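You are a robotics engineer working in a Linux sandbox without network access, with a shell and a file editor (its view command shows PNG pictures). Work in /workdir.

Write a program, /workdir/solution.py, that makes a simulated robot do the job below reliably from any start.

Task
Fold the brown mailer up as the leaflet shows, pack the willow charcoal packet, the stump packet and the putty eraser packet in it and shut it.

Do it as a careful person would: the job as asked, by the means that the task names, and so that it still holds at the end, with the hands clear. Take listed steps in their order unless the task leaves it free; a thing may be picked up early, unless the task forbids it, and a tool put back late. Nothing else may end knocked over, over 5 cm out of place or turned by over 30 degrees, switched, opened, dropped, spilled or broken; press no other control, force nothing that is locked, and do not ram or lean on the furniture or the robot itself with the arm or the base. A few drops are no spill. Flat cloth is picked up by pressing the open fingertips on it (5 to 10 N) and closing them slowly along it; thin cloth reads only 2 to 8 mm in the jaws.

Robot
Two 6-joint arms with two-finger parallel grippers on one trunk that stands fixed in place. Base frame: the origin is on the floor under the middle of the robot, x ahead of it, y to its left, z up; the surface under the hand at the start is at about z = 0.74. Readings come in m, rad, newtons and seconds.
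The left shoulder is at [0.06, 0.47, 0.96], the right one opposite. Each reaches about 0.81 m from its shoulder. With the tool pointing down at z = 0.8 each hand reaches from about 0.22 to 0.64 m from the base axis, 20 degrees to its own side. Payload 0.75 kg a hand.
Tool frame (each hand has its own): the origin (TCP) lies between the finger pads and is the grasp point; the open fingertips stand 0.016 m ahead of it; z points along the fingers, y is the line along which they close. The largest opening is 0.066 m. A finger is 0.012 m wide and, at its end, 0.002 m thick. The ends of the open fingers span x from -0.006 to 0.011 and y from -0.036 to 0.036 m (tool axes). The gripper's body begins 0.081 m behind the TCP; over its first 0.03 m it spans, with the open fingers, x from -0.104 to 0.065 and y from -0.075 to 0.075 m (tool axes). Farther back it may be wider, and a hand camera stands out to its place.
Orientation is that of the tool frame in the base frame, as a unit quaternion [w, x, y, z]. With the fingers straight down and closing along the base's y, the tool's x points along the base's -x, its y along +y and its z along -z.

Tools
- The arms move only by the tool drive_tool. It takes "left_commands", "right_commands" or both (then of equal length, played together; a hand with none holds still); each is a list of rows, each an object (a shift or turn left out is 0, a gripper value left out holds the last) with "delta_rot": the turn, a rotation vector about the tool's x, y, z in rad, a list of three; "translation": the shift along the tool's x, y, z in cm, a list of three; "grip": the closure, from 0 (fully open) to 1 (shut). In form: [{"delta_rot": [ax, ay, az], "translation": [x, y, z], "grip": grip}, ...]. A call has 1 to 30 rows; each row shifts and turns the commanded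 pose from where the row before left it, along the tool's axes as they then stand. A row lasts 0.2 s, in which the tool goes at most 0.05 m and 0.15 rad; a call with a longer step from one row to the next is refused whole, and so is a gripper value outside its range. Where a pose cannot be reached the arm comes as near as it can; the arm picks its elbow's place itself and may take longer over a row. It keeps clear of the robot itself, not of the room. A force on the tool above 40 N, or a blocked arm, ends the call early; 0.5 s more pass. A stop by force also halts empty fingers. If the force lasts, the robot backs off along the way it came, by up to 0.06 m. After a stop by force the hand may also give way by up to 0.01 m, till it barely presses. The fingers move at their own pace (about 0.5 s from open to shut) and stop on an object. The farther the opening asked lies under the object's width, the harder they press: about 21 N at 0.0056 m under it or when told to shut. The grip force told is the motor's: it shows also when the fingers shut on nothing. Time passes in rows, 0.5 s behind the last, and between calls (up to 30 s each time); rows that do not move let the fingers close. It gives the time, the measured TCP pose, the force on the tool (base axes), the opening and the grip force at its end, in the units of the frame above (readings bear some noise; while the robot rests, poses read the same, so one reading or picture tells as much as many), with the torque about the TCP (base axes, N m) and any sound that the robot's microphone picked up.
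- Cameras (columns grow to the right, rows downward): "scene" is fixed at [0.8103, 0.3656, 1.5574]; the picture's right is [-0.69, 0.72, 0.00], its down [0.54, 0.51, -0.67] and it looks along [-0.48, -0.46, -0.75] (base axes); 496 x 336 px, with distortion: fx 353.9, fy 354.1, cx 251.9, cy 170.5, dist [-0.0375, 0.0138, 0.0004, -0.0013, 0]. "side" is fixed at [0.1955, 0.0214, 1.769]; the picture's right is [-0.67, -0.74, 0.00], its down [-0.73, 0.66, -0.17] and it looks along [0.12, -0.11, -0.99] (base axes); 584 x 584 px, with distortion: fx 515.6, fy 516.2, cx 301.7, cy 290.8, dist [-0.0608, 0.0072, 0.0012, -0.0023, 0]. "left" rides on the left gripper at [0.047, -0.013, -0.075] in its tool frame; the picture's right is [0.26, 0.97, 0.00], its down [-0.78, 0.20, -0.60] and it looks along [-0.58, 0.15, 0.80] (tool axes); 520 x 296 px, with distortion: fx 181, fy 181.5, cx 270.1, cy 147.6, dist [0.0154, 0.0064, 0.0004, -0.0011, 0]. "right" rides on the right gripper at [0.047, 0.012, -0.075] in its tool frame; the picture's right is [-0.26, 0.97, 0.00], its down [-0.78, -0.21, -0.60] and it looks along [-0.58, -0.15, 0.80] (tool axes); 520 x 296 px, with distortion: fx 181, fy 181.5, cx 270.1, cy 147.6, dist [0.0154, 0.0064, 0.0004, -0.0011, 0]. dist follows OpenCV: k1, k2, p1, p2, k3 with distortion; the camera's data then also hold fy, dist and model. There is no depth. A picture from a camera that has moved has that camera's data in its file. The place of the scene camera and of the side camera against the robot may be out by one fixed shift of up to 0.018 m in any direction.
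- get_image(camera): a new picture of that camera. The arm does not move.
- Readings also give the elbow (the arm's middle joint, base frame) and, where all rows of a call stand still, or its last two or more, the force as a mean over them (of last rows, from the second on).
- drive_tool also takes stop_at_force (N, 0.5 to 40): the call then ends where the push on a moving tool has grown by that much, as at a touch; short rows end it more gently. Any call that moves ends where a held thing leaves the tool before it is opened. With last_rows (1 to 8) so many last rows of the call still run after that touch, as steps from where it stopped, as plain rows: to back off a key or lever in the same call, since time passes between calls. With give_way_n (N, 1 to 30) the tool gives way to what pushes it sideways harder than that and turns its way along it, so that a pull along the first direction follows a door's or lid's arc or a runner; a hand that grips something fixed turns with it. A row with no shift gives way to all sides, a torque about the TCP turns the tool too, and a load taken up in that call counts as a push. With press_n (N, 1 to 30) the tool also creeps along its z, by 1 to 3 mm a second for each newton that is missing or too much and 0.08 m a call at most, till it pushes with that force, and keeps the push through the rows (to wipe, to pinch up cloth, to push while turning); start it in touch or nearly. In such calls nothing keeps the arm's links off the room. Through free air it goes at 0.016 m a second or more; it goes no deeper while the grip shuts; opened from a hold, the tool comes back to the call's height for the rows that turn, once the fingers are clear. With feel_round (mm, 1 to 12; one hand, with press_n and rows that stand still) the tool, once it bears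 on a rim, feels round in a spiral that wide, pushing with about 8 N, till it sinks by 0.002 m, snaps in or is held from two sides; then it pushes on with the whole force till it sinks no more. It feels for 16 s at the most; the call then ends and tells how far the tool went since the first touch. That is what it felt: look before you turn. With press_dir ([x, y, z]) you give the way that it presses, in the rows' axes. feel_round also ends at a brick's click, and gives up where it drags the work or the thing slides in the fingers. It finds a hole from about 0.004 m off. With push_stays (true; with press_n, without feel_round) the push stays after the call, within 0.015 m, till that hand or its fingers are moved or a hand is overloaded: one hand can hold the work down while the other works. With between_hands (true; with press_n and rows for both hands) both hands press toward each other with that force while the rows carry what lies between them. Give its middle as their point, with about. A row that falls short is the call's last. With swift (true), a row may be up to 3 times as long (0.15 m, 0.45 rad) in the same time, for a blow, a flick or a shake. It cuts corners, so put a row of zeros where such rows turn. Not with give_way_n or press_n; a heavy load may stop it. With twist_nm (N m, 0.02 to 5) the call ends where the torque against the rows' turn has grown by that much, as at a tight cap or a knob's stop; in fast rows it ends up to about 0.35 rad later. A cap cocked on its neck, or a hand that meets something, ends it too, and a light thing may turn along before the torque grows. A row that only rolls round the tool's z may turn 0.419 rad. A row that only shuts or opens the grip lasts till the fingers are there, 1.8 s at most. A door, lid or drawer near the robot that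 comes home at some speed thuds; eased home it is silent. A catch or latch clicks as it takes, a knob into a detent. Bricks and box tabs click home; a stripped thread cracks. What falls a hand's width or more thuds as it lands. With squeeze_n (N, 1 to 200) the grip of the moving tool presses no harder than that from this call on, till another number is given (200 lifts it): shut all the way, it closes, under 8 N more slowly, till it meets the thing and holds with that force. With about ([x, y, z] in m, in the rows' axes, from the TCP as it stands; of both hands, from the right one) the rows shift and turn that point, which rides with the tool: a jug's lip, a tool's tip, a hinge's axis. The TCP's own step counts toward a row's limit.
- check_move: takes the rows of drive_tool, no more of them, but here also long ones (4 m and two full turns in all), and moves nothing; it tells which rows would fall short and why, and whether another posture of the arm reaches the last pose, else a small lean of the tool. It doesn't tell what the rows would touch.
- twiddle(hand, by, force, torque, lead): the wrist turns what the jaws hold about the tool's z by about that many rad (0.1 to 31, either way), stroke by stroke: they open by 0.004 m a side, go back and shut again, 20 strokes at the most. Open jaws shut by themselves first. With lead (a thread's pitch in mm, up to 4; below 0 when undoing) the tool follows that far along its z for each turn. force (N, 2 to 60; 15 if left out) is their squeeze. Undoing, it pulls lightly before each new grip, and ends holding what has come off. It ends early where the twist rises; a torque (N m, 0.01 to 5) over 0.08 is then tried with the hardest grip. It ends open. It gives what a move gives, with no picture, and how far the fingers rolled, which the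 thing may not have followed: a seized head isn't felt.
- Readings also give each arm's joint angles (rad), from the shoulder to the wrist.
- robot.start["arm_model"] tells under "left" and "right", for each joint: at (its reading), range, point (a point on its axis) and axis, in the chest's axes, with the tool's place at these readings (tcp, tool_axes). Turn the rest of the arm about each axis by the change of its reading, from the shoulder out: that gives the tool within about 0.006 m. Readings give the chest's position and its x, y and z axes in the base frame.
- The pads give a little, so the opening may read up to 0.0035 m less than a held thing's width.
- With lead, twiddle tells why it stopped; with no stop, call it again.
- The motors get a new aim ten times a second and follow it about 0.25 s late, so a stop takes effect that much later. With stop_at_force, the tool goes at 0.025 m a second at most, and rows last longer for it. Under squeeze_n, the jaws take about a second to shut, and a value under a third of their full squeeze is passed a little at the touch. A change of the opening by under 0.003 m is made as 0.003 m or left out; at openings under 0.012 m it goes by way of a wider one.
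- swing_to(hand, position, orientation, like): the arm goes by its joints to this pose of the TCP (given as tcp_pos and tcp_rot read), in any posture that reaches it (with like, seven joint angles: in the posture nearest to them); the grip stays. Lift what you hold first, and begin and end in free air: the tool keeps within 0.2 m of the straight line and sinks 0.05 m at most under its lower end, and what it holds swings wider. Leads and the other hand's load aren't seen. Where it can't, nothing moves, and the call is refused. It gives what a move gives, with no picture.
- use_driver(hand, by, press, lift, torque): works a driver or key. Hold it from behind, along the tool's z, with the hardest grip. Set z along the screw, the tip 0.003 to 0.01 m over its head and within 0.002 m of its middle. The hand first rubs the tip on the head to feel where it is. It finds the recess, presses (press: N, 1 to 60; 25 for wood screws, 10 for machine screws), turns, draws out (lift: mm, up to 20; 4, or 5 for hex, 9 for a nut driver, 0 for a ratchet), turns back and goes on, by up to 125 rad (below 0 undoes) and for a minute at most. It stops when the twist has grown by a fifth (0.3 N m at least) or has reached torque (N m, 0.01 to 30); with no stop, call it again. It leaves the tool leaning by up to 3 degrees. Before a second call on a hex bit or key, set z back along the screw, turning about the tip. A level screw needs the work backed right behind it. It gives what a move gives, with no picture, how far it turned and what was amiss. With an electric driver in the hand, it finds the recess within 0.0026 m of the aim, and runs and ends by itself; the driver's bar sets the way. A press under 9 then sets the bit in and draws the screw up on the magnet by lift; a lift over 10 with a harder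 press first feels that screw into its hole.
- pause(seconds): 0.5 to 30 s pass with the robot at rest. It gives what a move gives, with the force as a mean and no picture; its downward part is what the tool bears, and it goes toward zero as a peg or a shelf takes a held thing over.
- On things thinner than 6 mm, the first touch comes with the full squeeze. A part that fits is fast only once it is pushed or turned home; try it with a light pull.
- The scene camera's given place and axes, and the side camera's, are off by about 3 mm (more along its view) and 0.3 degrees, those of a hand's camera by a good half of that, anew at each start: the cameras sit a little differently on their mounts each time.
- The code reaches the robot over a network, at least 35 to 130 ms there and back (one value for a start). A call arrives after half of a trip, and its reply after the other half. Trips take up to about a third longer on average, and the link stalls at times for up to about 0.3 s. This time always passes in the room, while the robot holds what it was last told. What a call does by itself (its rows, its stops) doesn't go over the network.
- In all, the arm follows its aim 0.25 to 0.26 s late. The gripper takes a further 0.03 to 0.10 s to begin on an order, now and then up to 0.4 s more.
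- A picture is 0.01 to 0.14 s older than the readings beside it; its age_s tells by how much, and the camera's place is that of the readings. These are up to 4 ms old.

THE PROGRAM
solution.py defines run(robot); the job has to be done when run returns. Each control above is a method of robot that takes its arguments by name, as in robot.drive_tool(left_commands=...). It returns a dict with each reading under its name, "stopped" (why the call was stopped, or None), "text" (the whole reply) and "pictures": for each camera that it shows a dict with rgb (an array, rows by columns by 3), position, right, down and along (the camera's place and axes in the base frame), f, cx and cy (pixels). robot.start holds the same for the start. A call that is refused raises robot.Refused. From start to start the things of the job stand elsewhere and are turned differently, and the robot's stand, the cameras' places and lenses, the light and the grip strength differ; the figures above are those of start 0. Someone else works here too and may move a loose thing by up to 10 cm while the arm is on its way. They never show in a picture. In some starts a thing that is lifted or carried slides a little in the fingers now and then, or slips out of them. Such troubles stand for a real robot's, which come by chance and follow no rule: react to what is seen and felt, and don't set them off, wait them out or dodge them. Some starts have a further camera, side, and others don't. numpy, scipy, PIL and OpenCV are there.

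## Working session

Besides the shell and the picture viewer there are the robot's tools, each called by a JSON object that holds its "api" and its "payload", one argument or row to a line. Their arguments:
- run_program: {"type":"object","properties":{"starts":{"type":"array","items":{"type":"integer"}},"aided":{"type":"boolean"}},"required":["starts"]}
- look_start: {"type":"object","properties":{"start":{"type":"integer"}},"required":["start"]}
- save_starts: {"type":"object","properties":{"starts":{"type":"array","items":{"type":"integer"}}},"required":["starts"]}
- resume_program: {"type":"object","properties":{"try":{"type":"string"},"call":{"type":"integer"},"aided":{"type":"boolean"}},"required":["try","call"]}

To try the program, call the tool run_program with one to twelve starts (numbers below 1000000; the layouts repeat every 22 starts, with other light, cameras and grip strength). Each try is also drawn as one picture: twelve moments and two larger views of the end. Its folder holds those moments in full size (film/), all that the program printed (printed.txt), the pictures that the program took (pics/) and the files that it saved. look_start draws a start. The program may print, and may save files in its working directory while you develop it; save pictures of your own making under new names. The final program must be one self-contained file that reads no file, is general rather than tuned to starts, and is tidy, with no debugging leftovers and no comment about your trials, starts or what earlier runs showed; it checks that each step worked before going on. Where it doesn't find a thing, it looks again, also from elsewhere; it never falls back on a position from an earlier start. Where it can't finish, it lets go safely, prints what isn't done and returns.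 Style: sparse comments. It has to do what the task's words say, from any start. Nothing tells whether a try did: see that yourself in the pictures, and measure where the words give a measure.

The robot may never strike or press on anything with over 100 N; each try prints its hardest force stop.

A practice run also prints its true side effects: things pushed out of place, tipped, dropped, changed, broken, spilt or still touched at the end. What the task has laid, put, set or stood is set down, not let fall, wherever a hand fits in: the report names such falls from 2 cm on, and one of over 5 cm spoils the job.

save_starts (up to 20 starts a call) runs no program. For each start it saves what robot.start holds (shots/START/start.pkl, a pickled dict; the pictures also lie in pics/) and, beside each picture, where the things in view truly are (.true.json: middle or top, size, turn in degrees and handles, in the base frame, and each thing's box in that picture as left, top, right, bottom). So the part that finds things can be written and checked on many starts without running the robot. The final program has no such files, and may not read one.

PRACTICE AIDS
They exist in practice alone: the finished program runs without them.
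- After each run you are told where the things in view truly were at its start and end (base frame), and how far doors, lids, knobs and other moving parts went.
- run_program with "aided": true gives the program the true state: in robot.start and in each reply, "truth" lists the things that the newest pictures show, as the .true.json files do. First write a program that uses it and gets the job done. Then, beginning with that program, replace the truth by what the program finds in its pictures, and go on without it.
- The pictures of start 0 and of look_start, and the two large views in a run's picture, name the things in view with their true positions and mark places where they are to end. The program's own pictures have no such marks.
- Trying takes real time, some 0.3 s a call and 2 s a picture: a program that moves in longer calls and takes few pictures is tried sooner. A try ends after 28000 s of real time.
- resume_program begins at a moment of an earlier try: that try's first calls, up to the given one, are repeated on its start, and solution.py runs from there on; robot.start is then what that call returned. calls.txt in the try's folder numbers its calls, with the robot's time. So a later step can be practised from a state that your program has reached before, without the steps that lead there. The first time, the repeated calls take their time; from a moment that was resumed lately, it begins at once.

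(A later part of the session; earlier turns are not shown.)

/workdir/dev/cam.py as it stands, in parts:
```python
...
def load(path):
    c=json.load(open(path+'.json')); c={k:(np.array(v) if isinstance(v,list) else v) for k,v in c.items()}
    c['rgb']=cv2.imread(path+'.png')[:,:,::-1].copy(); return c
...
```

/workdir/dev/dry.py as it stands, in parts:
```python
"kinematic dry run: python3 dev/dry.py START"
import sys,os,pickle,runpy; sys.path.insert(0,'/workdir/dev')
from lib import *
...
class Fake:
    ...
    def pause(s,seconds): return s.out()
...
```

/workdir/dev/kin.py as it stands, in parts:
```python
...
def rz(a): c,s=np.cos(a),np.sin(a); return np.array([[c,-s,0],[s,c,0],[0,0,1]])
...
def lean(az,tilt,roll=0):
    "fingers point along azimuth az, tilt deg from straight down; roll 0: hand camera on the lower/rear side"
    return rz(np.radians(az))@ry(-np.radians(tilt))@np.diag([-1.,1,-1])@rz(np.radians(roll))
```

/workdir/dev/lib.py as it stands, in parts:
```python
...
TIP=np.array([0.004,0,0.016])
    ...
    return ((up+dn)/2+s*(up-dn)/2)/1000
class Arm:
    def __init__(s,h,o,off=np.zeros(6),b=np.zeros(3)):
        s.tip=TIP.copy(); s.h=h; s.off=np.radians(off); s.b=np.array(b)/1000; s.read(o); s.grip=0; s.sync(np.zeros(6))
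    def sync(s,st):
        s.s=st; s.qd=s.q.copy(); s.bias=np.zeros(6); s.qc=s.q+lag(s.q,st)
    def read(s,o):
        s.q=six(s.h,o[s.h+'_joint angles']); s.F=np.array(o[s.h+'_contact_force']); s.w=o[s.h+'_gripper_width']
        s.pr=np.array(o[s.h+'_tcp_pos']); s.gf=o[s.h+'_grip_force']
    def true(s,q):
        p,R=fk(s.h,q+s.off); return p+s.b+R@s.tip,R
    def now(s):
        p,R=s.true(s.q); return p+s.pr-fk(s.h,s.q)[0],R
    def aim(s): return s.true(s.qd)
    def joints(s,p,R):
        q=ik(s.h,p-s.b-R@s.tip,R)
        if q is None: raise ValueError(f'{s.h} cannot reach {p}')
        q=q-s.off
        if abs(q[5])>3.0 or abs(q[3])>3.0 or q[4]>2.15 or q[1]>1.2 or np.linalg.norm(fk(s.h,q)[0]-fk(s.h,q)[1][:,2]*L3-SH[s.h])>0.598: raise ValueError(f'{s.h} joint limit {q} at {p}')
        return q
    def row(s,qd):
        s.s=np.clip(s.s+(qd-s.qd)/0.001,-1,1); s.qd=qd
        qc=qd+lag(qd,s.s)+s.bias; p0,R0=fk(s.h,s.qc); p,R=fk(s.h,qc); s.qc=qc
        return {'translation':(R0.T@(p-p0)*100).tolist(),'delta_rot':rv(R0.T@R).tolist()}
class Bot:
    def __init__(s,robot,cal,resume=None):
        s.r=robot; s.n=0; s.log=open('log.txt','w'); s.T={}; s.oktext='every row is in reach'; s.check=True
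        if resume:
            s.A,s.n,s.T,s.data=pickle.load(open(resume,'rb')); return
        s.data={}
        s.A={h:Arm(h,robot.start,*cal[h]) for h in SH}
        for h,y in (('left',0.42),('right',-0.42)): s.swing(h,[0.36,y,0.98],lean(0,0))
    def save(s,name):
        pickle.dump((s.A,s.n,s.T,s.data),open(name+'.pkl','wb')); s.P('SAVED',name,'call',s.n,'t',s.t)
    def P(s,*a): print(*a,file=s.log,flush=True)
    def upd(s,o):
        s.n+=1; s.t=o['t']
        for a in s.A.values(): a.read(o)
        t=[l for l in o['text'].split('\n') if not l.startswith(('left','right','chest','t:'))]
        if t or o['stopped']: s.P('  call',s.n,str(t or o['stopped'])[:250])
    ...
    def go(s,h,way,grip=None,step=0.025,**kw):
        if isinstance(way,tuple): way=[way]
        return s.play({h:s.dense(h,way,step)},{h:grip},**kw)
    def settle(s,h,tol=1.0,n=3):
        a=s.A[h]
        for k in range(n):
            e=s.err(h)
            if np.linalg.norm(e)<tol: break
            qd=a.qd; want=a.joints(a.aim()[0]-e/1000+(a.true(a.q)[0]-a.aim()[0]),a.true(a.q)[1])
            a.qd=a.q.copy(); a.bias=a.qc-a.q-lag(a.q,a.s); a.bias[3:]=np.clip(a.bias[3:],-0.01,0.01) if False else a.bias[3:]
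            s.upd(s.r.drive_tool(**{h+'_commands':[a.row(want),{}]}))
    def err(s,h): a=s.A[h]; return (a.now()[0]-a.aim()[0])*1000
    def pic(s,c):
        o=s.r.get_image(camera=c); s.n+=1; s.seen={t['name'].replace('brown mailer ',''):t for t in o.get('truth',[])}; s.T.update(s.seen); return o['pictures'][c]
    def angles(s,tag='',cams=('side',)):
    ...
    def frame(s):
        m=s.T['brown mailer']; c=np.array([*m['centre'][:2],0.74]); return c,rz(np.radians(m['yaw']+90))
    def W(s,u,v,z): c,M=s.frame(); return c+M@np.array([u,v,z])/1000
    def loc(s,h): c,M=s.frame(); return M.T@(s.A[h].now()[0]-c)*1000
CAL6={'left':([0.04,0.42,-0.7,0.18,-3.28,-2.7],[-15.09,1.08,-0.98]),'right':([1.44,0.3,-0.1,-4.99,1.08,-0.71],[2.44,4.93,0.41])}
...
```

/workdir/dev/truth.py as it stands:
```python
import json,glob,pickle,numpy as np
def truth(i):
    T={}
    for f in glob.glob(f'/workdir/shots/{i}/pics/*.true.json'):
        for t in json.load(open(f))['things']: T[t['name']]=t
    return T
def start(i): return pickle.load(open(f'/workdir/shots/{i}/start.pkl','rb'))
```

View /workdir/v/a.png

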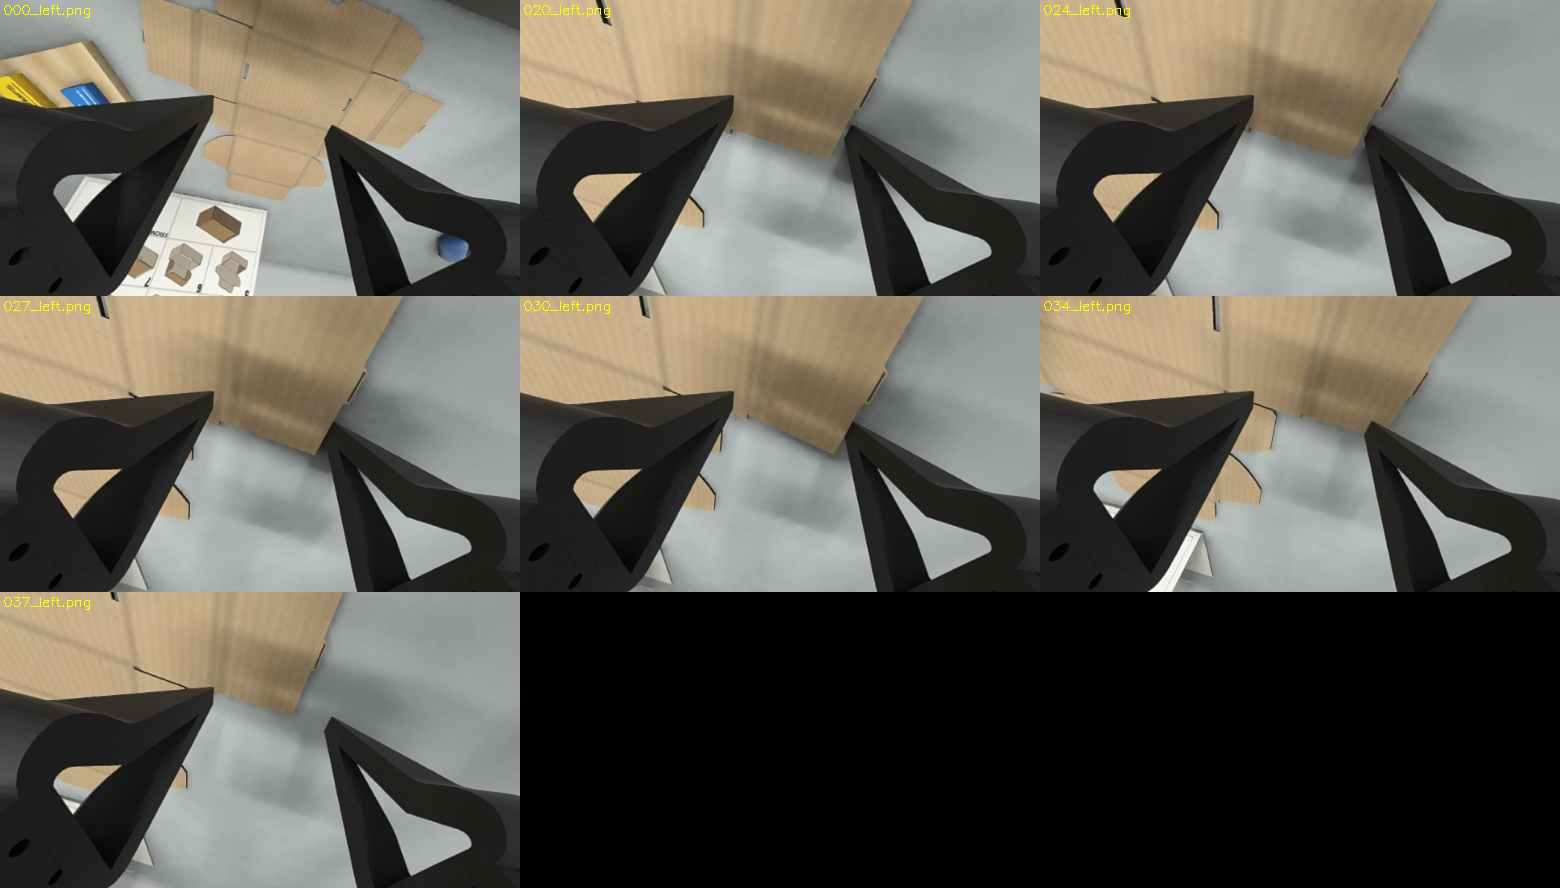

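```bash
cd /workdir && cat > solution.py <<'E'
import sys; sys.path.insert(0,'/workdir/dev')
from lib import *
def run(robot):
    B=Bot(robot,CAL6,'/workdir/runs/012_start6/a.pkl'); L,Rr=B.A['left'],B.A['right']; W=B.W; B.check=False
    B.pic('side')
    def rep(t):
        B.pic('left'); S=dict(B.seen); m=B.T['brown mailer']
        B.P(t,B.n,'at',B.loc('left'),'F',L.F,{k:t['now'] for k,t in S.items() if abs(t.get('now',0))>0.2},m['centre'],m['yaw'],m.get('tilt'))
    R=lean(-90,3,-90)
    def arc(a0,a1,r,n): return [(W(28,88.3+r*np.cos(a),r*np.sin(a)),R) for a in np.radians(np.linspace(a0,a1,n))]
    B.go('left',(W(28,224,8),R)); B.settle('left')
    B.go('left',(W(28,223,-1),R),step=0.002); rep('down')
    B.go('left',(W(28,214,-1),R),step=0.003); rep('in')
    B.go('left',arc(1,15,126,8),step=0.01); rep('15')
    robot.pause(seconds=5); B.n+=1; rep('15b')
    B.go('left',arc(17,40,126,10),step=0.01); rep('40')
    B.go('left',arc(42,60,126,10),step=0.01); rep('60')
    B.go('left',(W(28,200,150),R),step=0.01); rep('out')
    robot.pause(seconds=10); B.n+=1; rep('out b')
E
python3 dev/dry.py 6
```

```text
dry ok
```

{"api": "resume_program", "payload": {
  "try": "runs/012_start6",
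  "call": 15,
  "aided": true
}}

```text
start 6: the program ran to its end; ended at 53 s after 21 calls; force stops 0; side effects: mailer is still touched; picture: runs/013_start6/film.png
truly, at the start (base frame, m): brown mailer middle [0.311, 0.045, 0.741], turned -90.0 degrees; willow charcoal packet middle [0.506, -0.397, 0.766], turned -151.0 degrees; brown mailer inside top [0.315, 0.045, 0.743], turned -90.0 degrees; stump packet middle [0.464, -0.323, 0.766], turned -151.0 degrees; putty eraser packet middle [0.422, -0.249, 0.766], turned -151.0 degrees; brown mailer front wall middle [0.229, 0.045, 0.741], turned to 0.0 degrees (shut 90.0, open 0.0); brown mailer right front ear middle [0.23, -0.063, 0.741], turned to -0.0 degrees (shut 90.0, open 0.0); brown mailer right outer wall middle [0.311, -0.075, 0.741], turned to -0.0 degrees (shut 90.0, open 0.0); brown mailer right wall top middle [0.311, -0.11, 0.741], turned to -0.0 degrees (shut 90.0, open 0.0); brown mailer back wall middle [0.395, 0.044, 0.741], turned to -0.0 degrees (shut 90.0, open 0.0); brown mailer right back ear middle [0.393, -0.063, 0.741], turned to 0.0 degrees (shut 90.0, open 0.0); brown mailer right inner wall middle [0.311, -0.144, 0.741], turned to -0.0 degrees (shut 90.0, open 0.0); brown mailer left front ear middle [0.23, 0.152, 0.741], turned to -0.0 degrees (shut 90.0, open 0.0); brown mailer left outer wall middle [0.311, 0.165, 0.741], turned to -0.0 degrees (shut 90.0, open 0.0); brown mailer left back ear middle [0.393, 0.152, 0.741], turned to 0.0 degrees (shut 90.0, open 0.0); brown mailer lid middle [0.476, 0.044, 0.741], turned to -0.0 degrees (shut 90.0, open 0.0)
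truly, at the end (base frame, m): brown mailer middle [0.315, 0.05, 0.741], turned -91.0 degrees; willow charcoal packet middle [0.506, -0.397, 0.766], turned -151.0 degrees; brown mailer inside top [0.319, 0.05, 0.743], turned -91.0 degrees; stump packet middle [0.464, -0.323, 0.766], turned -151.0 degrees; putty eraser packet middle [0.422, -0.249, 0.766], turned -151.0 degrees; brown mailer right outer wall middle [0.313, -0.07, 0.742], turned to 0.0 degrees (shut 90.0, open 0.0); brown mailer back wall middle [0.398, 0.049, 0.741], turned to 0.0 degrees (shut 90.0, open 0.0); brown mailer front wall middle [0.232, 0.052, 0.742], turned to 0.0 degrees (shut 90.0, open 0.0); brown mailer right back ear middle [0.395, -0.058, 0.742], turned to 0.0 degrees (shut 90.0, open 0.0); brown mailer right front ear middle [0.231, -0.056, 0.742], turned to 0.0 degrees (shut 90.0, open 0.0); brown mailer right wall top middle [0.312, -0.104, 0.742], turned to -0.0 degrees (shut 90.0, open 0.0); brown mailer right inner wall middle [0.312, -0.138, 0.742], turned to -0.0 degrees (shut 90.0, open 0.0); brown mailer left outer wall middle [0.317, 0.17, 0.742], turned to 0.2 degrees (shut 90.0, open 0.0); brown mailer left back ear middle [0.398, 0.157, 0.742], turned to 0.0 degrees (shut 90.0, open 0.0); brown mailer left front ear middle [0.235, 0.159, 0.742], turned to 0.0 degrees (shut 90.0, open 0.0); brown mailer lid middle [0.479, 0.048, 0.741], turned to -0.0 degrees (shut 90.0, open 0.0)
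truly, parts that move: brown mailer front wall turns from 90 (shut) to 0 (open) degrees: 0 at the start, 0 to 0 on the way, 0 at the end; brown mailer right front ear turns from 90 (shut) to 0 (open) degrees: -0 at the start, -0 to -0 on the way, 0 at the end; brown mailer right outer wall turns from 90 (shut) to 0 (open) degrees: -0 at the start, -0 to -0 on the way, 0 at the end; brown mailer right wall top turns from 90 (shut) to 0 (open) degrees: -0 at the start, -0 to -0 on the way, -0 at the end; brown mailer back wall turns from 90 (shut) to 0 (open) degrees: -0 at the start, -0 to -0 on the way, 0 at the end; brown mailer right back ear turns from 90 (shut) to 0 (open) degrees: 0 at the start, 0 to 0 on the way, 0 at the end; brown mailer right inner wall turns from 90 (shut) to 0 (open) degrees: -0 at the start, -0 to -0 on the way, -0 at the end; brown mailer left front ear turns from 90 (shut) to 0 (open) degrees: -0 at the start, -0 to -0 on the way, 0 at the end
```

```bash
cd /workdir && cat runs/013_start6/log.txt
```

```text
down 22 at [ 27.4 223.8  -0.5] F [ 2.2 -1.1  5. ] {} [0.314, 0.05, 0.741] -90.0 0
in 24 at [ 28.6 221.2  -0.5] F [-10.9  10.5   8.7] {} [0.314, 0.05, 0.741] -90.0 0
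15 26 at [ 26.7 216.7  30.9] F [-0.4  2.2 -8.6] {'left inner wall': 7.2, 'left wall top': 7.7, 'left outer wall': 6.9} [0.314, 0.05, 0.741] -91.0 0
15b 28 at [ 26.7 216.7  30.9] F [-0.4  2.2 -8.6] {'left inner wall': 7.9, 'left wall top': 8.4, 'left outer wall': 7.0} [0.314, 0.05, 0.741] -91.0 0
40 30 at [ 28.  185.6  79.7] F [ 0.4 -0.7 -8.3] {} [0.315, 0.05, 0.741] -91.0 0
60 32 at [ 29.2 152.8 109. ] F [-8.6  8.   0.7] {} [0.315, 0.05, 0.741] -91.0 0
out 34 at [ 28.3 199.7 149. ] F [10.5 -7.9 -2.2] {} [0.315, 0.05, 0.741] -91.0 0
out b 36 at [ 28.3 199.7 149. ] F [10.5 -7.9 -2.2] {} [0.315, 0.05, 0.741] -91.0 0
```

```bash
cd /workdir && python3 - <<'E'
s=open('dev/lib.py').read()
s=s.replace("    def err(s,h):","    def wait(s,t): s.upd(s.r.pause(seconds=t))\n    def err(s,h):")
s=s.replace("s.A,s.n,s.T,s.data=pickle.load(open(resume,'rb')); return","s.A,s.n,s.T,s.data=pickle.load(open(resume,'rb'))\n            for a in s.A.values(): a.tip=getattr(a,'tip',TIP.copy())\n            return")
open('dev/lib.py','w').write(s)
E
cat > solution.py <<'E'
import sys; sys.path.insert(0,'/workdir/dev')
from lib import *
def run(robot):
    B=Bot(robot,CAL6,'/workdir/runs/010_start6/a.pkl'); L,Rr=B.A['left'],B.A['right']; W=B.W
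    B.pic('side')
    def rep(t):
        B.pic('left'); S=dict(B.seen); m=B.T['brown mailer']
        B.P(t,B.n,'t',B.t,'at',B.loc('left'),'F',L.F,{k:t['now'] for k,t in S.items() if abs(t.get('now',0))>0.2},m['centre'],m['yaw'],m.get('tilt'))
    R=lean(-90,4,-90)
    B.go('left',(W(175,150,20),R),grip=0.6)
    L.tip=TIP+[0,L.w/2*np.sign(-R[2,1]),0]; B.P(L.w)
    def arc(a0,a1,r,n,R=R): return [(W(175,77+r*np.cos(a),r*np.sin(a)),R) for a in np.radians(np.linspace(a0,a1,n))]
    B.go('left',(W(175,136,8),R)); B.settle('left')
    B.go('left',(W(175,135,-1),R),step=0.002); rep('down')
    B.go('left',(W(175,125,-1),R),step=0.003); rep('in')
    B.go('left',arc(2,30,49,8),step=0.01); rep('30')
    B.go('left',arc(33,60,50,8),step=0.01); rep('60')
    B.go('left',[(W(175,125,70),R),(W(175,150,70),R)],step=0.01); rep('out')
    B.wait(10); rep('out b')
    R=lean(-90,35,-90); L.tip=TIP.copy()
    B.go('left',[(W(175,150,20),R)],grip=1); B.go('left',[(W(175,150,5),R)]); B.save('a')
    for v,z in ((79,25),(60,30)):
        B.go('left',[(W(175,110,8),R),(W(175,v,z),R)],step=0.008); rep('push%d'%v)
        B.go('left',[(W(175,150,25),R)],step=0.01); rep('out')
        B.wait(10); rep('out b')
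        B.go('left',[(W(175,150,5),R)])
E
python3 dev/dry.py 6
```

```text
dry ok
```

{"api": "resume_program", "payload": {
  "try": "runs/010_start6",
  "call": 15,
  "aided": true
}}

```text
start 6: the program ran to its end; ended at 81 s after 48 calls; force stops 1, the hardest at 40 N; side effects: none; picture: runs/014_start6/film.png
truly, at the start (base frame, m): brown mailer middle [0.311, 0.045, 0.741], turned -90.0 degrees; willow charcoal packet middle [0.506, -0.397, 0.766], turned -151.0 degrees; brown mailer inside top [0.315, 0.045, 0.743], turned -90.0 degrees; stump packet middle [0.464, -0.323, 0.766], turned -151.0 degrees; putty eraser packet middle [0.422, -0.249, 0.766], turned -151.0 degrees; brown mailer front wall middle [0.229, 0.045, 0.741], turned to 0.0 degrees (shut 90.0, open 0.0); brown mailer right front ear middle [0.23, -0.063, 0.741], turned to -0.0 degrees (shut 90.0, open 0.0); brown mailer right outer wall middle [0.311, -0.075, 0.741], turned to -0.0 degrees (shut 90.0, open 0.0); brown mailer right wall top middle [0.311, -0.11, 0.741], turned to -0.0 degrees (shut 90.0, open 0.0); brown mailer back wall middle [0.395, 0.044, 0.741], turned to -0.0 degrees (shut 90.0, open 0.0); brown mailer right back ear middle [0.393, -0.063, 0.741], turned to 0.0 degrees (shut 90.0, open 0.0); brown mailer right inner wall middle [0.311, -0.144, 0.741], turned to -0.0 degrees (shut 90.0, open 0.0); brown mailer left front ear middle [0.23, 0.152, 0.741], turned to -0.0 degrees (shut 90.0, open 0.0); brown mailer left outer wall middle [0.311, 0.165, 0.741], turned to -0.0 degrees (shut 90.0, open 0.0); brown mailer left back ear middle [0.393, 0.152, 0.741], turned to 0.0 degrees (shut 90.0, open 0.0); brown mailer lid middle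 [0.476, 0.044, 0.741], turned to -0.0 degrees (shut 90.0, open 0.0)
truly, at the end (base frame, m): brown mailer middle [0.303, 0.017, 0.742], turned -102.0 degrees; willow charcoal packet middle [0.506, -0.397, 0.766], turned -151.0 degrees; brown mailer inside top [0.307, 0.016, 0.743], turned -102.0 degrees; stump packet middle [0.464, -0.323, 0.766], turned -151.0 degrees; putty eraser packet middle [0.422, -0.249, 0.766], turned -151.0 degrees; brown mailer left lid wing middle [0.485, 0.08, 0.742], turned to 0.6 degrees (shut 90.0, open 0.0); brown mailer left back ear middle [0.406, 0.105, 0.742], turned to 0.0 degrees (shut 90.0, open 0.0); brown mailer lid middle [0.464, -0.018, 0.742], turned to 0.0 degrees (shut 90.0, open 0.0); brown mailer back wall middle [0.384, 0.0, 0.742], turned to -0.0 degrees (shut 90.0, open 0.0); brown mailer tuck flap middle [0.54, -0.034, 0.742], turned to 0.0 degrees (shut 90.0, open 0.0); brown mailer left outer wall middle [0.329, 0.135, 0.742], turned to -0.0 degrees (shut 90.0, open 0.0); brown mailer left wall top middle [0.336, 0.169, 0.742], turned to 0.0 degrees (shut 90.0, open 0.0); brown mailer left inner wall middle [0.343, 0.202, 0.742], turned to 0.0 degrees (shut 90.0, open 0.0); brown mailer right lid wing middle [0.442, -0.115, 0.742], turned to 0.0 degrees (shut 90.0, open 0.0); brown mailer right back ear middle [0.36, -0.105, 0.742], turned to 0.0 degrees (shut 90.0, open 0.0); brown mailer left front ear middle [0.246, 0.14, 0.742], turned to 0.0 degrees (shut 90.0, open 0.0)
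truly, parts that move: brown mailer front wall turns from 90 (shut) to 0 (open) degrees: 0 at the start, 0 to 0 on the way, 0 at the end; brown mailer right front ear turns from 90 (shut) to 0 (open) degrees: -0 at the start, -0 to -0 on the way, -0 at the end; brown mailer right outer wall turns from 90 (shut) to 0 (open) degrees: -0 at the start, -0 to -0 on the way, -0 at the end; brown mailer right wall top turns from 90 (shut) to 0 (open) degrees: -0 at the start, -0 to -0 on the way, -0 at the end; brown mailer back wall turns from 90 (shut) to 0 (open) degrees: -0 at the start, -0 to -0 on the way, -0 at the end; brown mailer right back ear turns from 90 (shut) to 0 (open) degrees: 0 at the start, 0 to 0 on the way, 0 at the end; brown mailer right inner wall turns from 90 (shut) to 0 (open) degrees: -0 at the start, -0 to -0 on the way, -0 at the end; brown mailer left front ear turns from 90 (shut) to 0 (open) degrees: -0 at the start, -0 to -0 on the way, 0 at the end
```

```bash
cd /workdir && cat runs/014_start6/log.txt
```

```text
0.0261
down 25 t 25.9 at [176.9 134.    0.2] F [-12.3   9.1   5.1] {} [0.314, 0.048, 0.742] -90.0 0
in 28 t 27.2 at [178.1 132.4   0.2] F [-17.1  12.6   5.9] {} [0.315, 0.048, 0.742] -90.0 0
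30 31 t 29.6 at [176.2 119.1  24.3] F [ 1.6 -0.2 -7.9] {'left lid wing': 1.4} [0.315, 0.048, 0.742] -90.0 0
60 34 t 32.0 at [176.1 112.3  34.5] F [-19.6  15.9  -3.7] {'left lid wing': 1.4} [0.316, 0.048, 0.742] -90.0 0
  call 36 ['stops so far: 1, the hardest at 40 N', 'stopped in row 4 (left hand): the force on the tool passed its limit at 40 N (the readings are from after the stop) (hand on the other arm); the commanded pose is now the measured one']
  RESYNC left 36 [ -5.4 -31.6 -34.1] [ 1.8 -1.8  0.6]
out 37 t 33.5 at [170.6 118.4  35.9] F [-1.4  1.7  2.3] {'left lid wing': 1.4} [0.315, 0.048, 0.742] -90.0 0
  call 38 ['stops so far: 1, the hardest at 40 N']
out b 39 t 44.2 at [170.8 117.8  35.7] F [0.2 0.6 1.3] {'left lid wing': 1.4} [0.315, 0.048, 0.742] -90.0 0
  call 41 ['stops so far: 1, the hardest at 40 N']
  call 43 ['stops so far: 1, the hardest at 40 N']
SAVED a call 43 t 47.4
  call 45 ['stops so far: 1, the hardest at 40 N']
push79 46 t 50.3 at [168.1 109.2  13.4] F [-2.9  1.4 -6.1] {'left lid wing': 0.7} [0.309, 0.035, 0.742] -95.0 0
  call 48 ['stops so far: 1, the hardest at 40 N']
out 49 t 52.0 at [172.5 151.3  14.1] F [13.3 -5.6 -9.5] {'left lid wing': 0.7} [0.309, 0.035, 0.742] -95.0 0
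  call 50 ['stops so far: 1, the hardest at 40 N']
out b 51 t 62.7 at [171.7 151.5  15.6] F [ 7.8 -4.2 -5.9] {'left lid wing': 0.7} [0.309, 0.035, 0.742] -95.0 0
  call 53 ['stops so far: 1, the hardest at 40 N']
  call 55 ['stops so far: 1, the hardest at 40 N']
push60 56 t 67.0 at [170.2 113.5  15.5] F [-13.1   9.9   3.4] {'left lid wing': 0.6} [0.303, 0.017, 0.742] -102.0 0
  call 58 ['stops so far: 1, the hardest at 40 N']
out 59 t 69.0 at [171.9 150.5  13.4] F [15.3 -7.9 -8.2] {'left lid wing': 0.6} [0.303, 0.017, 0.742] -102.0 0
  call 60 ['stops so far: 1, the hardest at 40 N']
out b 61 t 79.7 at [171.4 150.4  15.6] F [ 9.5 -4.9 -6.5] {'left lid wing': 0.6} [0.303, 0.017, 0.742] -102.0 0
  call 63 ['stops so far: 1, the hardest at 40 N']
```

```bash
cd /workdir && python3 - <<'E'
s=open('dev/lib.py').read()
s=s.replace("('left','right','chest','t:')","('left','right','chest','t:','stops so')")
open('dev/lib.py','w').write(s)
E
cat > solution.py <<'E'
import sys; sys.path.insert(0,'/workdir/dev')
from lib import *
def run(robot):
    B=Bot(robot,CAL6,'/workdir/runs/010_start6/a.pkl'); L,Rr=B.A['left'],B.A['right']; W=B.W; B.check=False
    B.pic('side')
    def rep(t):
        B.pic('left'); m=B.T['brown mailer']
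        B.P(t,'at',B.loc('left'),'F',L.F,B.seen.get('left lid wing',{}).get('now'),m['centre'][:2],m['yaw'])
    B.go('left',(W(175,150,15),lean(-90,8,-90)),grip=0.6)
    for tilt,pre in ((8,8),(8,14),(8,20),(0,14),(16,14)):
        R=lean(-90,tilt,-90); L.tip=TIP+[0,L.w/2*np.sign(-R[2,1]),0]; B.P('tilt',tilt,'pre',pre)
        B.go('left',(W(175,138,6),R)); B.settle('left')
        B.go('left',(W(175,136,-2),R),step=0.002)
        B.go('left',(W(175,132-pre,-2),R),step=0.003); rep('in')
        for z in (1,3,6,10,16):
            B.go('left',(W(175,132-pre,z),R),step=0.002); rep(z)
        B.go('left',(W(175,145,16),R),step=0.01)
E
python3 dev/dry.py 6
```

```text
dry ok
```

{"api": "resume_program", "payload": {
  "try": "runs/010_start6",
  "call": 15,
  "aided": true
}}

```text
start 6: the program ran to its end; ended at 91 s after 88 calls; force stops 0; side effects: mailer lid is still touched; picture: runs/015_start6/film.png
truly, at the start (base frame, m): brown mailer middle [0.311, 0.045, 0.741], turned -90.0 degrees; willow charcoal packet middle [0.506, -0.397, 0.766], turned -151.0 degrees; brown mailer inside top [0.315, 0.045, 0.743], turned -90.0 degrees; stump packet middle [0.464, -0.323, 0.766], turned -151.0 degrees; putty eraser packet middle [0.422, -0.249, 0.766], turned -151.0 degrees; brown mailer front wall middle [0.229, 0.045, 0.741], turned to 0.0 degrees (shut 90.0, open 0.0); brown mailer right front ear middle [0.23, -0.063, 0.741], turned to -0.0 degrees (shut 90.0, open 0.0); brown mailer right outer wall middle [0.311, -0.075, 0.741], turned to -0.0 degrees (shut 90.0, open 0.0); brown mailer right wall top middle [0.311, -0.11, 0.741], turned to -0.0 degrees (shut 90.0, open 0.0); brown mailer back wall middle [0.395, 0.044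, 0.741], turned to -0.0 degrees (shut 90.0, open 0.0); brown mailer right back ear middle [0.393, -0.063, 0.741], turned to 0.0 degrees (shut 90.0, open 0.0); brown mailer right inner wall middle [0.311, -0.144, 0.741], turned to -0.0 degrees (shut 90.0, open 0.0); brown mailer left front ear middle [0.23, 0.152, 0.741], turned to -0.0 degrees (shut 90.0, open 0.0); brown mailer left outer wall middle [0.311, 0.165, 0.741], turned to -0.0 degrees (shut 90.0, open 0.0); brown mailer left back ear middle [0.393, 0.152, 0.741], turned to 0.0 degrees (shut 90.0, open 0.0); brown mailer lid middle [0.476, 0.044, 0.741], turned to -0.0 degrees (shut 90.0, open 0.0)
truly, at the end (base frame, m): brown mailer middle [0.322, 0.063, 0.742], turned -99.0 degrees; willow charcoal packet middle [0.506, -0.397, 0.766], turned -151.0 degrees; brown mailer inside top [0.326, 0.063, 0.743], turned -99.0 degrees; stump packet middle [0.464, -0.323, 0.766], turned -151.0 degrees; putty eraser packet middle [0.422, -0.249, 0.766], turned -151.0 degrees; brown mailer lid middle [0.485, 0.037, 0.741], turned to 0.0 degrees (shut 90.0, open 0.0); brown mailer left lid wing middle [0.5, 0.136, 0.741], turned to 0.0 degrees (shut 90.0, open 0.0); brown mailer tuck flap middle [0.561, 0.025, 0.742], turned to 0.0 degrees (shut 90.0, open 0.0); brown mailer back wall middle [0.404, 0.05, 0.742], turned to -0.0 degrees (shut 90.0, open 0.0); brown mailer left back ear middle [0.42, 0.157, 0.742], turned to 0.0 degrees (shut 90.0, open 0.0); brown mailer right lid wing middle [0.468, -0.062, 0.742], turned to 0.0 degrees (shut 90.0, open 0.0); brown mailer right back ear middle [0.385, -0.056, 0.742], turned to 0.0 degrees (shut 90.0, open 0.0); brown mailer left outer wall middle [0.341, 0.182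, 0.742], turned to 0.0 degrees (shut 90.0, open 0.0); brown mailer left wall top middle [0.347, 0.216, 0.742], turned to -0.0 degrees (shut 90.0, open 0.0); brown mailer left inner wall middle [0.352, 0.25, 0.742], turned to -0.0 degrees (shut 90.0, open 0.0); brown mailer right outer wall middle [0.303, -0.055, 0.742], turned to 0.0 degrees (shut 90.0, open 0.0)
truly, parts that move: brown mailer front wall turns from 90 (shut) to 0 (open) degrees: 0 at the start, 0 to 0 on the way, 0 at the end; brown mailer right front ear turns from 90 (shut) to 0 (open) degrees: -0 at the start, -0 to -0 on the way, -0 at the end; brown mailer right outer wall turns from 90 (shut) to 0 (open) degrees: -0 at the start, -0 to -0 on the way, 0 at the end; brown mailer right wall top turns from 90 (shut) to 0 (open) degrees: -0 at the start, -0 to -0 on the way, -0 at the end; brown mailer back wall turns from 90 (shut) to 0 (open) degrees: -0 at the start, -0 to -0 on the way, -0 at the end; brown mailer right back ear turns from 90 (shut) to 0 (open) degrees: 0 at the start, 0 to 0 on the way, 0 at the end; brown mailer right inner wall turns from 90 (shut) to 0 (open) degrees: -0 at the start, -0 to -0 on the way, -0 at the end; brown mailer left front ear turns from 90 (shut) to 0 (open) degrees: -0 at the start, -0 to -0 on the way, -0 at the end
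```

```bash
cd /workdir && cat runs/015_start6/log.txt
```

```text
tilt 8 pre 8
in at [177.4 132.2  -0.6] F [-17.2  14.6   6.1] 0.0 [0.315, 0.048] -90.0
1 at [176.4 133.4   1.7] F [10.  -3.5 -6.2] 2.8 [0.316, 0.049] -91.0
3 at [178.1 131.7   1.2] F [-17.6  13.1   2.8] 1.9 [0.316, 0.05] -91.0
6 at [178.2 132.    4.1] F [17.  -9.2 -8.9] 5.4 [0.316, 0.05] -91.0
10 at [175.5 128.    8.6] F [ 6.8 -3.6 -8.2] 0.5 [0.316, 0.05] -91.0
16 at [176.  126.5  17.3] F [17.  -9.9 -5.9] 0.5 [0.316, 0.05] -91.0
tilt 8 pre 14
in at [178.7 132.8  -0.8] F [-18.7  14.4   7.6] 0.7 [0.317, 0.051] -92.0
1 at [178.2 133.5  -0.7] F [-17.7  15.    4. ] 0.7 [0.318, 0.052] -93.0
3 at [178.6 133.4  -0.6] F [-18.2  14.6   3. ] 0.9 [0.318, 0.054] -94.0
6 at [180.1 131.3   2.2] F [-18.2  15.7   3.5] 3.8 [0.319, 0.055] -94.0
10 at [178.7 134.    4.7] F [ 1.8  1.8 -9. ] 7.1 [0.319, 0.055] -95.0
16 at [179.8 131.7  11. ] F [-16.7  13.8   1.4] 13.3 [0.32, 0.056] -95.0
tilt 8 pre 20
in at [178.3 132.3  -0.8] F [-19.4  16.7   8.7] 0.0 [0.32, 0.058] -96.0
1 at [176.6 134.4  -0.6] F [-19.4  17.5   6.4] 0.0 [0.321, 0.058] -97.0
3 at [176.4 134.2  -0.8] F [-19.7  17.3   4.3] 0.1 [0.322, 0.06] -98.0
6 at [176.8 134.    1.5] F [-19.8  17.    3.8] 2.7 [0.322, 0.062] -99.0
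10 at [178.3 132.5   3.9] F [-15.1  13.7   1.6] 5.2 [0.322, 0.063] -99.0
16 at [171.1 116.1  14.4] F [ 21.  -13.7  -6.2] 0.0 [0.322, 0.063] -99.0
tilt 0 pre 14
in at [181.7 131.9   1.9] F [-18.1  14.9   7.5] 0.0 [0.322, 0.063] -99.0
1 at [176.1 118.1   1.7] F [ 4.8 -3.3 -7.1] 0.0 [0.322, 0.063] -99.0
3 at [175.5 118.5   2.6] F [ 0.9 -0.9 -8. ] 0.0 [0.322, 0.063] -99.0
6 at [176.  118.3   5.8] F [ 3.4 -2.7 -7.7] 0.0 [0.322, 0.063] -99.0
10 at [175.8 118.4   9.7] F [ 3.1 -2.4 -7.5] 0.0 [0.322, 0.063] -99.0
16 at [175.9 118.1  16.1] F [ 4.1 -1.8 -7.9] 0.0 [0.322, 0.063] -99.0
tilt 16 pre 14
in at [179.2 132.8  -0.5] F [-18.9  13.8   6.9] 0.0 [0.322, 0.063] -99.0
1 at [179.3 132.6  -0.8] F [ 3.6  3.3 -8. ] 0.2 [0.322, 0.063] -99.0
3 at [179.2 132.6  -0. ] F [12.2 -2.4 -8.7] 1.0 [0.322, 0.063] -99.0
6 at [179.  132.6   2.2] F [ 11.7  -2.5 -10. ] 3.4 [0.322, 0.063] -99.0
10 at [179.1 132.3   6.2] F [11.1 -3.6 -8.8] 7.8 [0.322, 0.063] -99.0
16 at [174.  117.6  14.4] F [ 1.1 -1.4 -7.6] 0.0 [0.322, 0.063] -99.0
```

```bash
cd /workdir
cat dev/truth.py; python3 - <<'E'
import sys; sys.path.insert(0,'dev')
from truth import *
import numpy as np,json
T=[truth(i) for i in range(40)]
print(T[0]['brown mailer']); print(T[0]['brown mailer lid']); print(T[0].get('brown mailer inside'))
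names=sorted({k for t in T for k in t if k.startswith('brown mailer') and 'inside' not in k})
P={}
for n in names:
    L=[]
    for t in T:
        if n in t:
            m=t['brown mailer']; a=np.radians(m['yaw']+90); d=(np.array(t[n]['centre'])-m['centre'])[:2]
            L.append([d[0]*np.cos(a)+d[1]*np.sin(a),-d[0]*np.sin(a)+d[1]*np.cos(a)])
    P[n]=np.mean(L,0)*1000; print(n,len(L),P[n].round(2),[t[n].get('size') for t in T if n in t][0])
E
```

```text
import json,glob,pickle,numpy as np
def truth(i):
    T={}
    for f in glob.glob(f'/workdir/shots/{i}/pics/*.true.json'):
        for t in json.load(open(f))['things']: T[t['name']]=t
    return T
def start(i): return pickle.load(open(f'/workdir/shots/{i}/start.pkl','rb'))
{'name': 'brown mailer', 'centre': [0.308, 0.128, 0.741], 'size': [0.176, 0.103, 0.003], 'yaw': -89.0, 'tilt': 0, 'foot_top_z': [0.74, 0.743], 'box': [236, -2, 371, 96]}
{'name': 'brown mailer lid', 'centre': [0.473, 0.131, 0.741], 'moves': 'turns', 'axis': [0.02, -1.0, 0.0], 'pivot': [0.423, 0.13, 0.741], 'now': -0.0, 'shut_open': [90.0, 0.0], 'box': [230, 106, 317, 164]}
{'name': 'brown mailer inside', 'top': [0.312, 0.128, 0.743], 'size': [0.132, 0.076], 'yaw': -89.0}
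brown mailer 40 [0. 0.] [0.176, 0.103, 0.003]
brown mailer back wall 40 [83.19 -0.09] None
brown mailer front wall 39 [-82.57   0.14] None
brown mailer left back ear 25 [ 81.56 107.51] None
brown mailer left front ear 28 [-81.5  107.67] None
brown mailer left inner wall 2 [  0.4  189.24] None
brown mailer left lid wing 3 [164.44  99.92] None
brown mailer left outer wall 38 [1.0000e-01 1.1995e+02] None
brown mailer left wall top 18 [-7.0000e-02  1.5484e+02] None
brown mailer lid 19 [164.49  -0.24] None
brown mailer right back ear 40 [  81.55 -107.5 ] None
brown mailer right front ear 38 [ -81.57 -107.49] None
brown mailer right inner wall 32 [-5.0000e-02 -1.8874e+02] None
brown mailer right lid wing 15 [ 164.33 -100.27] None
brown mailer right outer wall 39 [-6.0000e-02 -1.1995e+02] None
brown mailer right wall top 38 [-3.000e-02 -1.548e+02] None
brown mailer tuck flap 1 [242.3   -0.68] None
```

```bash
cd /workdir && python3 - <<'E'
s=open('dev/lib.py').read()
s=s.replace("""        m=s.T['brown mailer']; c=np.array([*m['centre'][:2],0.74]); return c,rz(np.radians(m['yaw']+90))""","""        if 'frame' not in s.data: s.locate()
        return s.data['frame']
    def locate(s,cams=('side',)):
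        S={}
        for c in cams: s.pic(c); S.update(s.seen)
        m=S['brown mailer']; A=[[0,0]]; X=[m['centre'][:2]]
        for k,t in S.items():
            side=-1 if 'right' in k else 1; b=k.replace('left ','').replace('right ','')
            if b in PIV and all(abs(S.get(p.replace('*','left ' if side>0 else 'right '),{'now':9})['now'])<3 for p in PIV[b][2]):
                A.append([PIV[b][0],PIV[b][1]*side]); X.append(t['pivot'][:2])
        A=np.array(A)/1000; X=np.array(X); a=(A-A.mean(0))@[1,1j]; x=(X-X.mean(0))@[1,1j]
        yaw=np.angle((x*a.conj()).sum()); M=rz(yaw); c=np.r_[X.mean(0)-M[:2,:2]@A.mean(0),0.74]
        s.data['frame']=(c,M); s.data['yaw']=np.degrees(yaw); s.P('frame',c*1000,round(np.degrees(yaw),2),len(A),np.abs(A@M[:2,:2].T+c[:2]-X).max().round(4))
    def R(s,az,tilt,roll=0): return s.frame()[1]@lean(az,tilt,roll)""")
s=s.replace("class Arm:","PIV={}\nclass Arm:")
open('dev/lib.py','w').write(s)
import sys; sys.path.insert(0,'dev')
from truth import *
T=[truth(i) for i in range(40)]
names=sorted({k for t in T for k in t if k.startswith('brown mailer ') and 'inside' not in k})
for n in names:
    L=[]
    for t in T:
        if n in t:
            m=t['brown mailer']; a=np.radians(m['yaw']+90); d=(np.array(t[n]['pivot'])-m['centre'])[:2]
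            L.append([d[0]*np.cos(a)+d[1]*np.sin(a),-d[0]*np.sin(a)+d[1]*np.cos(a)])
    print(n,len(L),(np.mean(L,0)*1000).round(2))
E
```

```text
brown mailer back wall 40 [5.153e+01 4.000e-02]
brown mailer front wall 39 [-5.134e+01  2.000e-02]
brown mailer left back ear 25 [83.81 84.93]
brown mailer left front ear 28 [-83.56  84.99]
brown mailer left inner wall 2 [  0.28 158.2 ]
brown mailer left lid wing 3 [162.96  76.82]
brown mailer left outer wall 38 [ 0.1  88.39]
brown mailer left wall top 18 [1.5000e-01 1.5122e+02]
brown mailer lid 19 [ 1.1455e+02 -1.1000e-01]
brown mailer right back ear 40 [ 83.71 -84.89]
brown mailer right front ear 38 [-83.71 -84.76]
brown mailer right inner wall 32 [-2.0000e-02 -1.5807e+02]
brown mailer right lid wing 15 [162.81 -77.21]
brown mailer right outer wall 39 [ -0.11 -88.27]
brown mailer right wall top 38 [-2.0000e-02 -1.5126e+02]
brown mailer tuck flap 1 [ 2.1428e+02 -2.1000e-01]
```

```bash
cd /workdir && python3 - <<'E'
s=open('dev/lib.py').read()
s=s.replace("PIV={}","""PIV={'back wall':(51.45,0,()),'front wall':(-51.45,0,()),'back ear':(83.7,84.9,('back wall',)),'front ear':(-83.7,84.9,('front wall',)),'outer wall':(0,88.3,()),
 'wall top':(0,151.25,('*outer wall',)),'inner wall':(0,158.1,('*outer wall','*wall top')),'lid':(114.5,0,('back wall',)),'lid wing':(162.85,77.1,('back wall','lid')),'tuck flap':(214.3,0,('back wall','lid'))}""")
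open('dev/lib.py','w').write(s)
E
cat > solution.py <<'E'
import sys; sys.path.insert(0,'/workdir/dev')
from lib import *
def run(robot):
    B=Bot(robot,CAL6); L,Rr=B.A['left'],B.A['right']; W=B.W
    def rep(t):
        B.pic('left'); S=dict(B.seen); m=B.T['brown mailer']
        B.P(t,B.n,'at',B.loc('left'),'F',L.F,'w',L.w,L.gf,{k:t['now'] for k,t in S.items() if abs(t.get('now',0))>0.2},m['centre'],m['yaw'],m.get('tilt'))
    B.locate(); R=B.R(-90,0,-90)
    B.go('left',[(W(0,20,50),R),(W(0,20,8),R)]); B.go('left',(W(0,20,-1),R),step=0.003)
    B.go('left',(W(50,230,-1),R),step=0.015); B.go('left',(W(50,230,40),R)); rep('dragged')
    B.go('left',(W(0,400,150),R)); B.locate(('side','scene')); B.save('a')
    def pinch(u,v,az,roll,angs):
        "az: inward direction"
        d=B.frame()[1]@[np.cos(np.radians(az)),np.sin(np.radians(az)),0]; E=W(u,v,0); Z=np.array([0,0,1e-3])
        R=B.R(az,7,roll); sg=np.sign(-R[2,1]); L.tip=TIP+[0,0.033*sg,0]
        B.go('left',[(L.aim()[0]*[1,1,0]+[0,0,0.86],None),(E-d*0.006+Z*100,R),(E-d*0.006+Z*6,R)],grip=0); B.settle('left')
        B.go('left',[(E-d*0.005-Z*0.5,R),(E+d*0.003-Z*0.5,R)],step=0.002); rep('touch')
        B.go('left',(E+d*0.003-Z*2,B.R(az,1.5,roll)),step=0.002)
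        L.tip=TIP-[0,0.033*sg,0]; P=E+d*0.069; rep('level')
        B.go('left',(P-Z*4,B.R(az,1.5,roll)),step=0.002)
        B.go('left',[(P-Z*4,None)]*6,grip=1,squeeze_n=7); rep('squeezed')
        for a in angs:
            B.go('left',(P-Z*4,B.R(az,-a,roll))); rep('turned %d'%a)
        B.go('left',[(P-Z*4,None)]*3,grip=0,squeeze_n=200); rep('open')
        B.go('left',[(P+d*0.02+Z*60,None),(P+d*0.02+Z*100,None)]); rep('away')
        B.wait(10); rep('later')
    pinch(28,220,-90,-90,(5,12,25))
    B.locate(('side','scene'))
    pinch(28,-220,90,90,(10,30,50))
E
python3 dev/dry.py 6
```

```text
Traceback (most recent call last):
  File "/workdir/dev/dry.py", line 40, in <module>
    runpy.run_path('/workdir/solution.py')['run'](F); print('dry ok')
    ~~~~~~~~~~~~~~~~~~~~~~~~~~~~~~~~~~~~~~~~~~~~~^^^
  File "/workdir/solution.py", line 29, in run
    pinch(28,-220,90,90,(10,30,50))
    ~~~~~^^^^^^^^^^^^^^^^^^^^^^^^^^
  File "/workdir/solution.py", line 16, in pinch
    B.go('left',[(L.aim()[0]*[1,1,0]+[0,0,0.86],None),(E-d*0.006+Z*100,R),(E-d*0.006+Z*6,R)],grip=0); B.settle('left')
    ~~~~^^^^^^^^^^^^^^^^^^^^^^^^^^^^^^^^^^^^^^^^^^^^^^^^^^^^^^^^^^^^^^^^^^^^^^^^^^^^^^^^^^^^^^^^^^^^
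  File "/workdir/dev/lib.py", line 90, in go
    return s.play({h:s.dense(h,way,step)},{h:grip},**kw)
           ~~~~~~^^^^^^^^^^^^^^^^^^^^^^^^^^^^^^^^^^^^^^^
  File "/workdir/dev/lib.py", line 68, in play
    Q={h:[s.A[h].joints(*P[min(i,len(P)-1)]) for i in range(n)] for h,P in paths.items()}
          ~~~~~~~~~~~~~^^^^^^^^^^^^^^^^^^^^^
  File "/workdir/dev/lib.py", line 31, in joints
    if abs(q[5])>3.0 or abs(q[3])>3.0 or q[4]>2.15 or q[1]>1.2 or np.linalg.norm(fk(s.h,q)[0]-fk(s.h,q)[1][:,2]*L3-SH[s.h])>0.598: raise ValueError(f'{s.h} joint limit {q} at {p}')
                                                                                                                                   ^^^^^^^^^^^^^^^^^^^^^^^^^^^^^^^^^^^^^^^^^^^^^^^^^
ValueError: left joint limit [-1.   1.1  0.4  0.1  1.9 -1. ] at [ 0.3 -0.   0.8]
```

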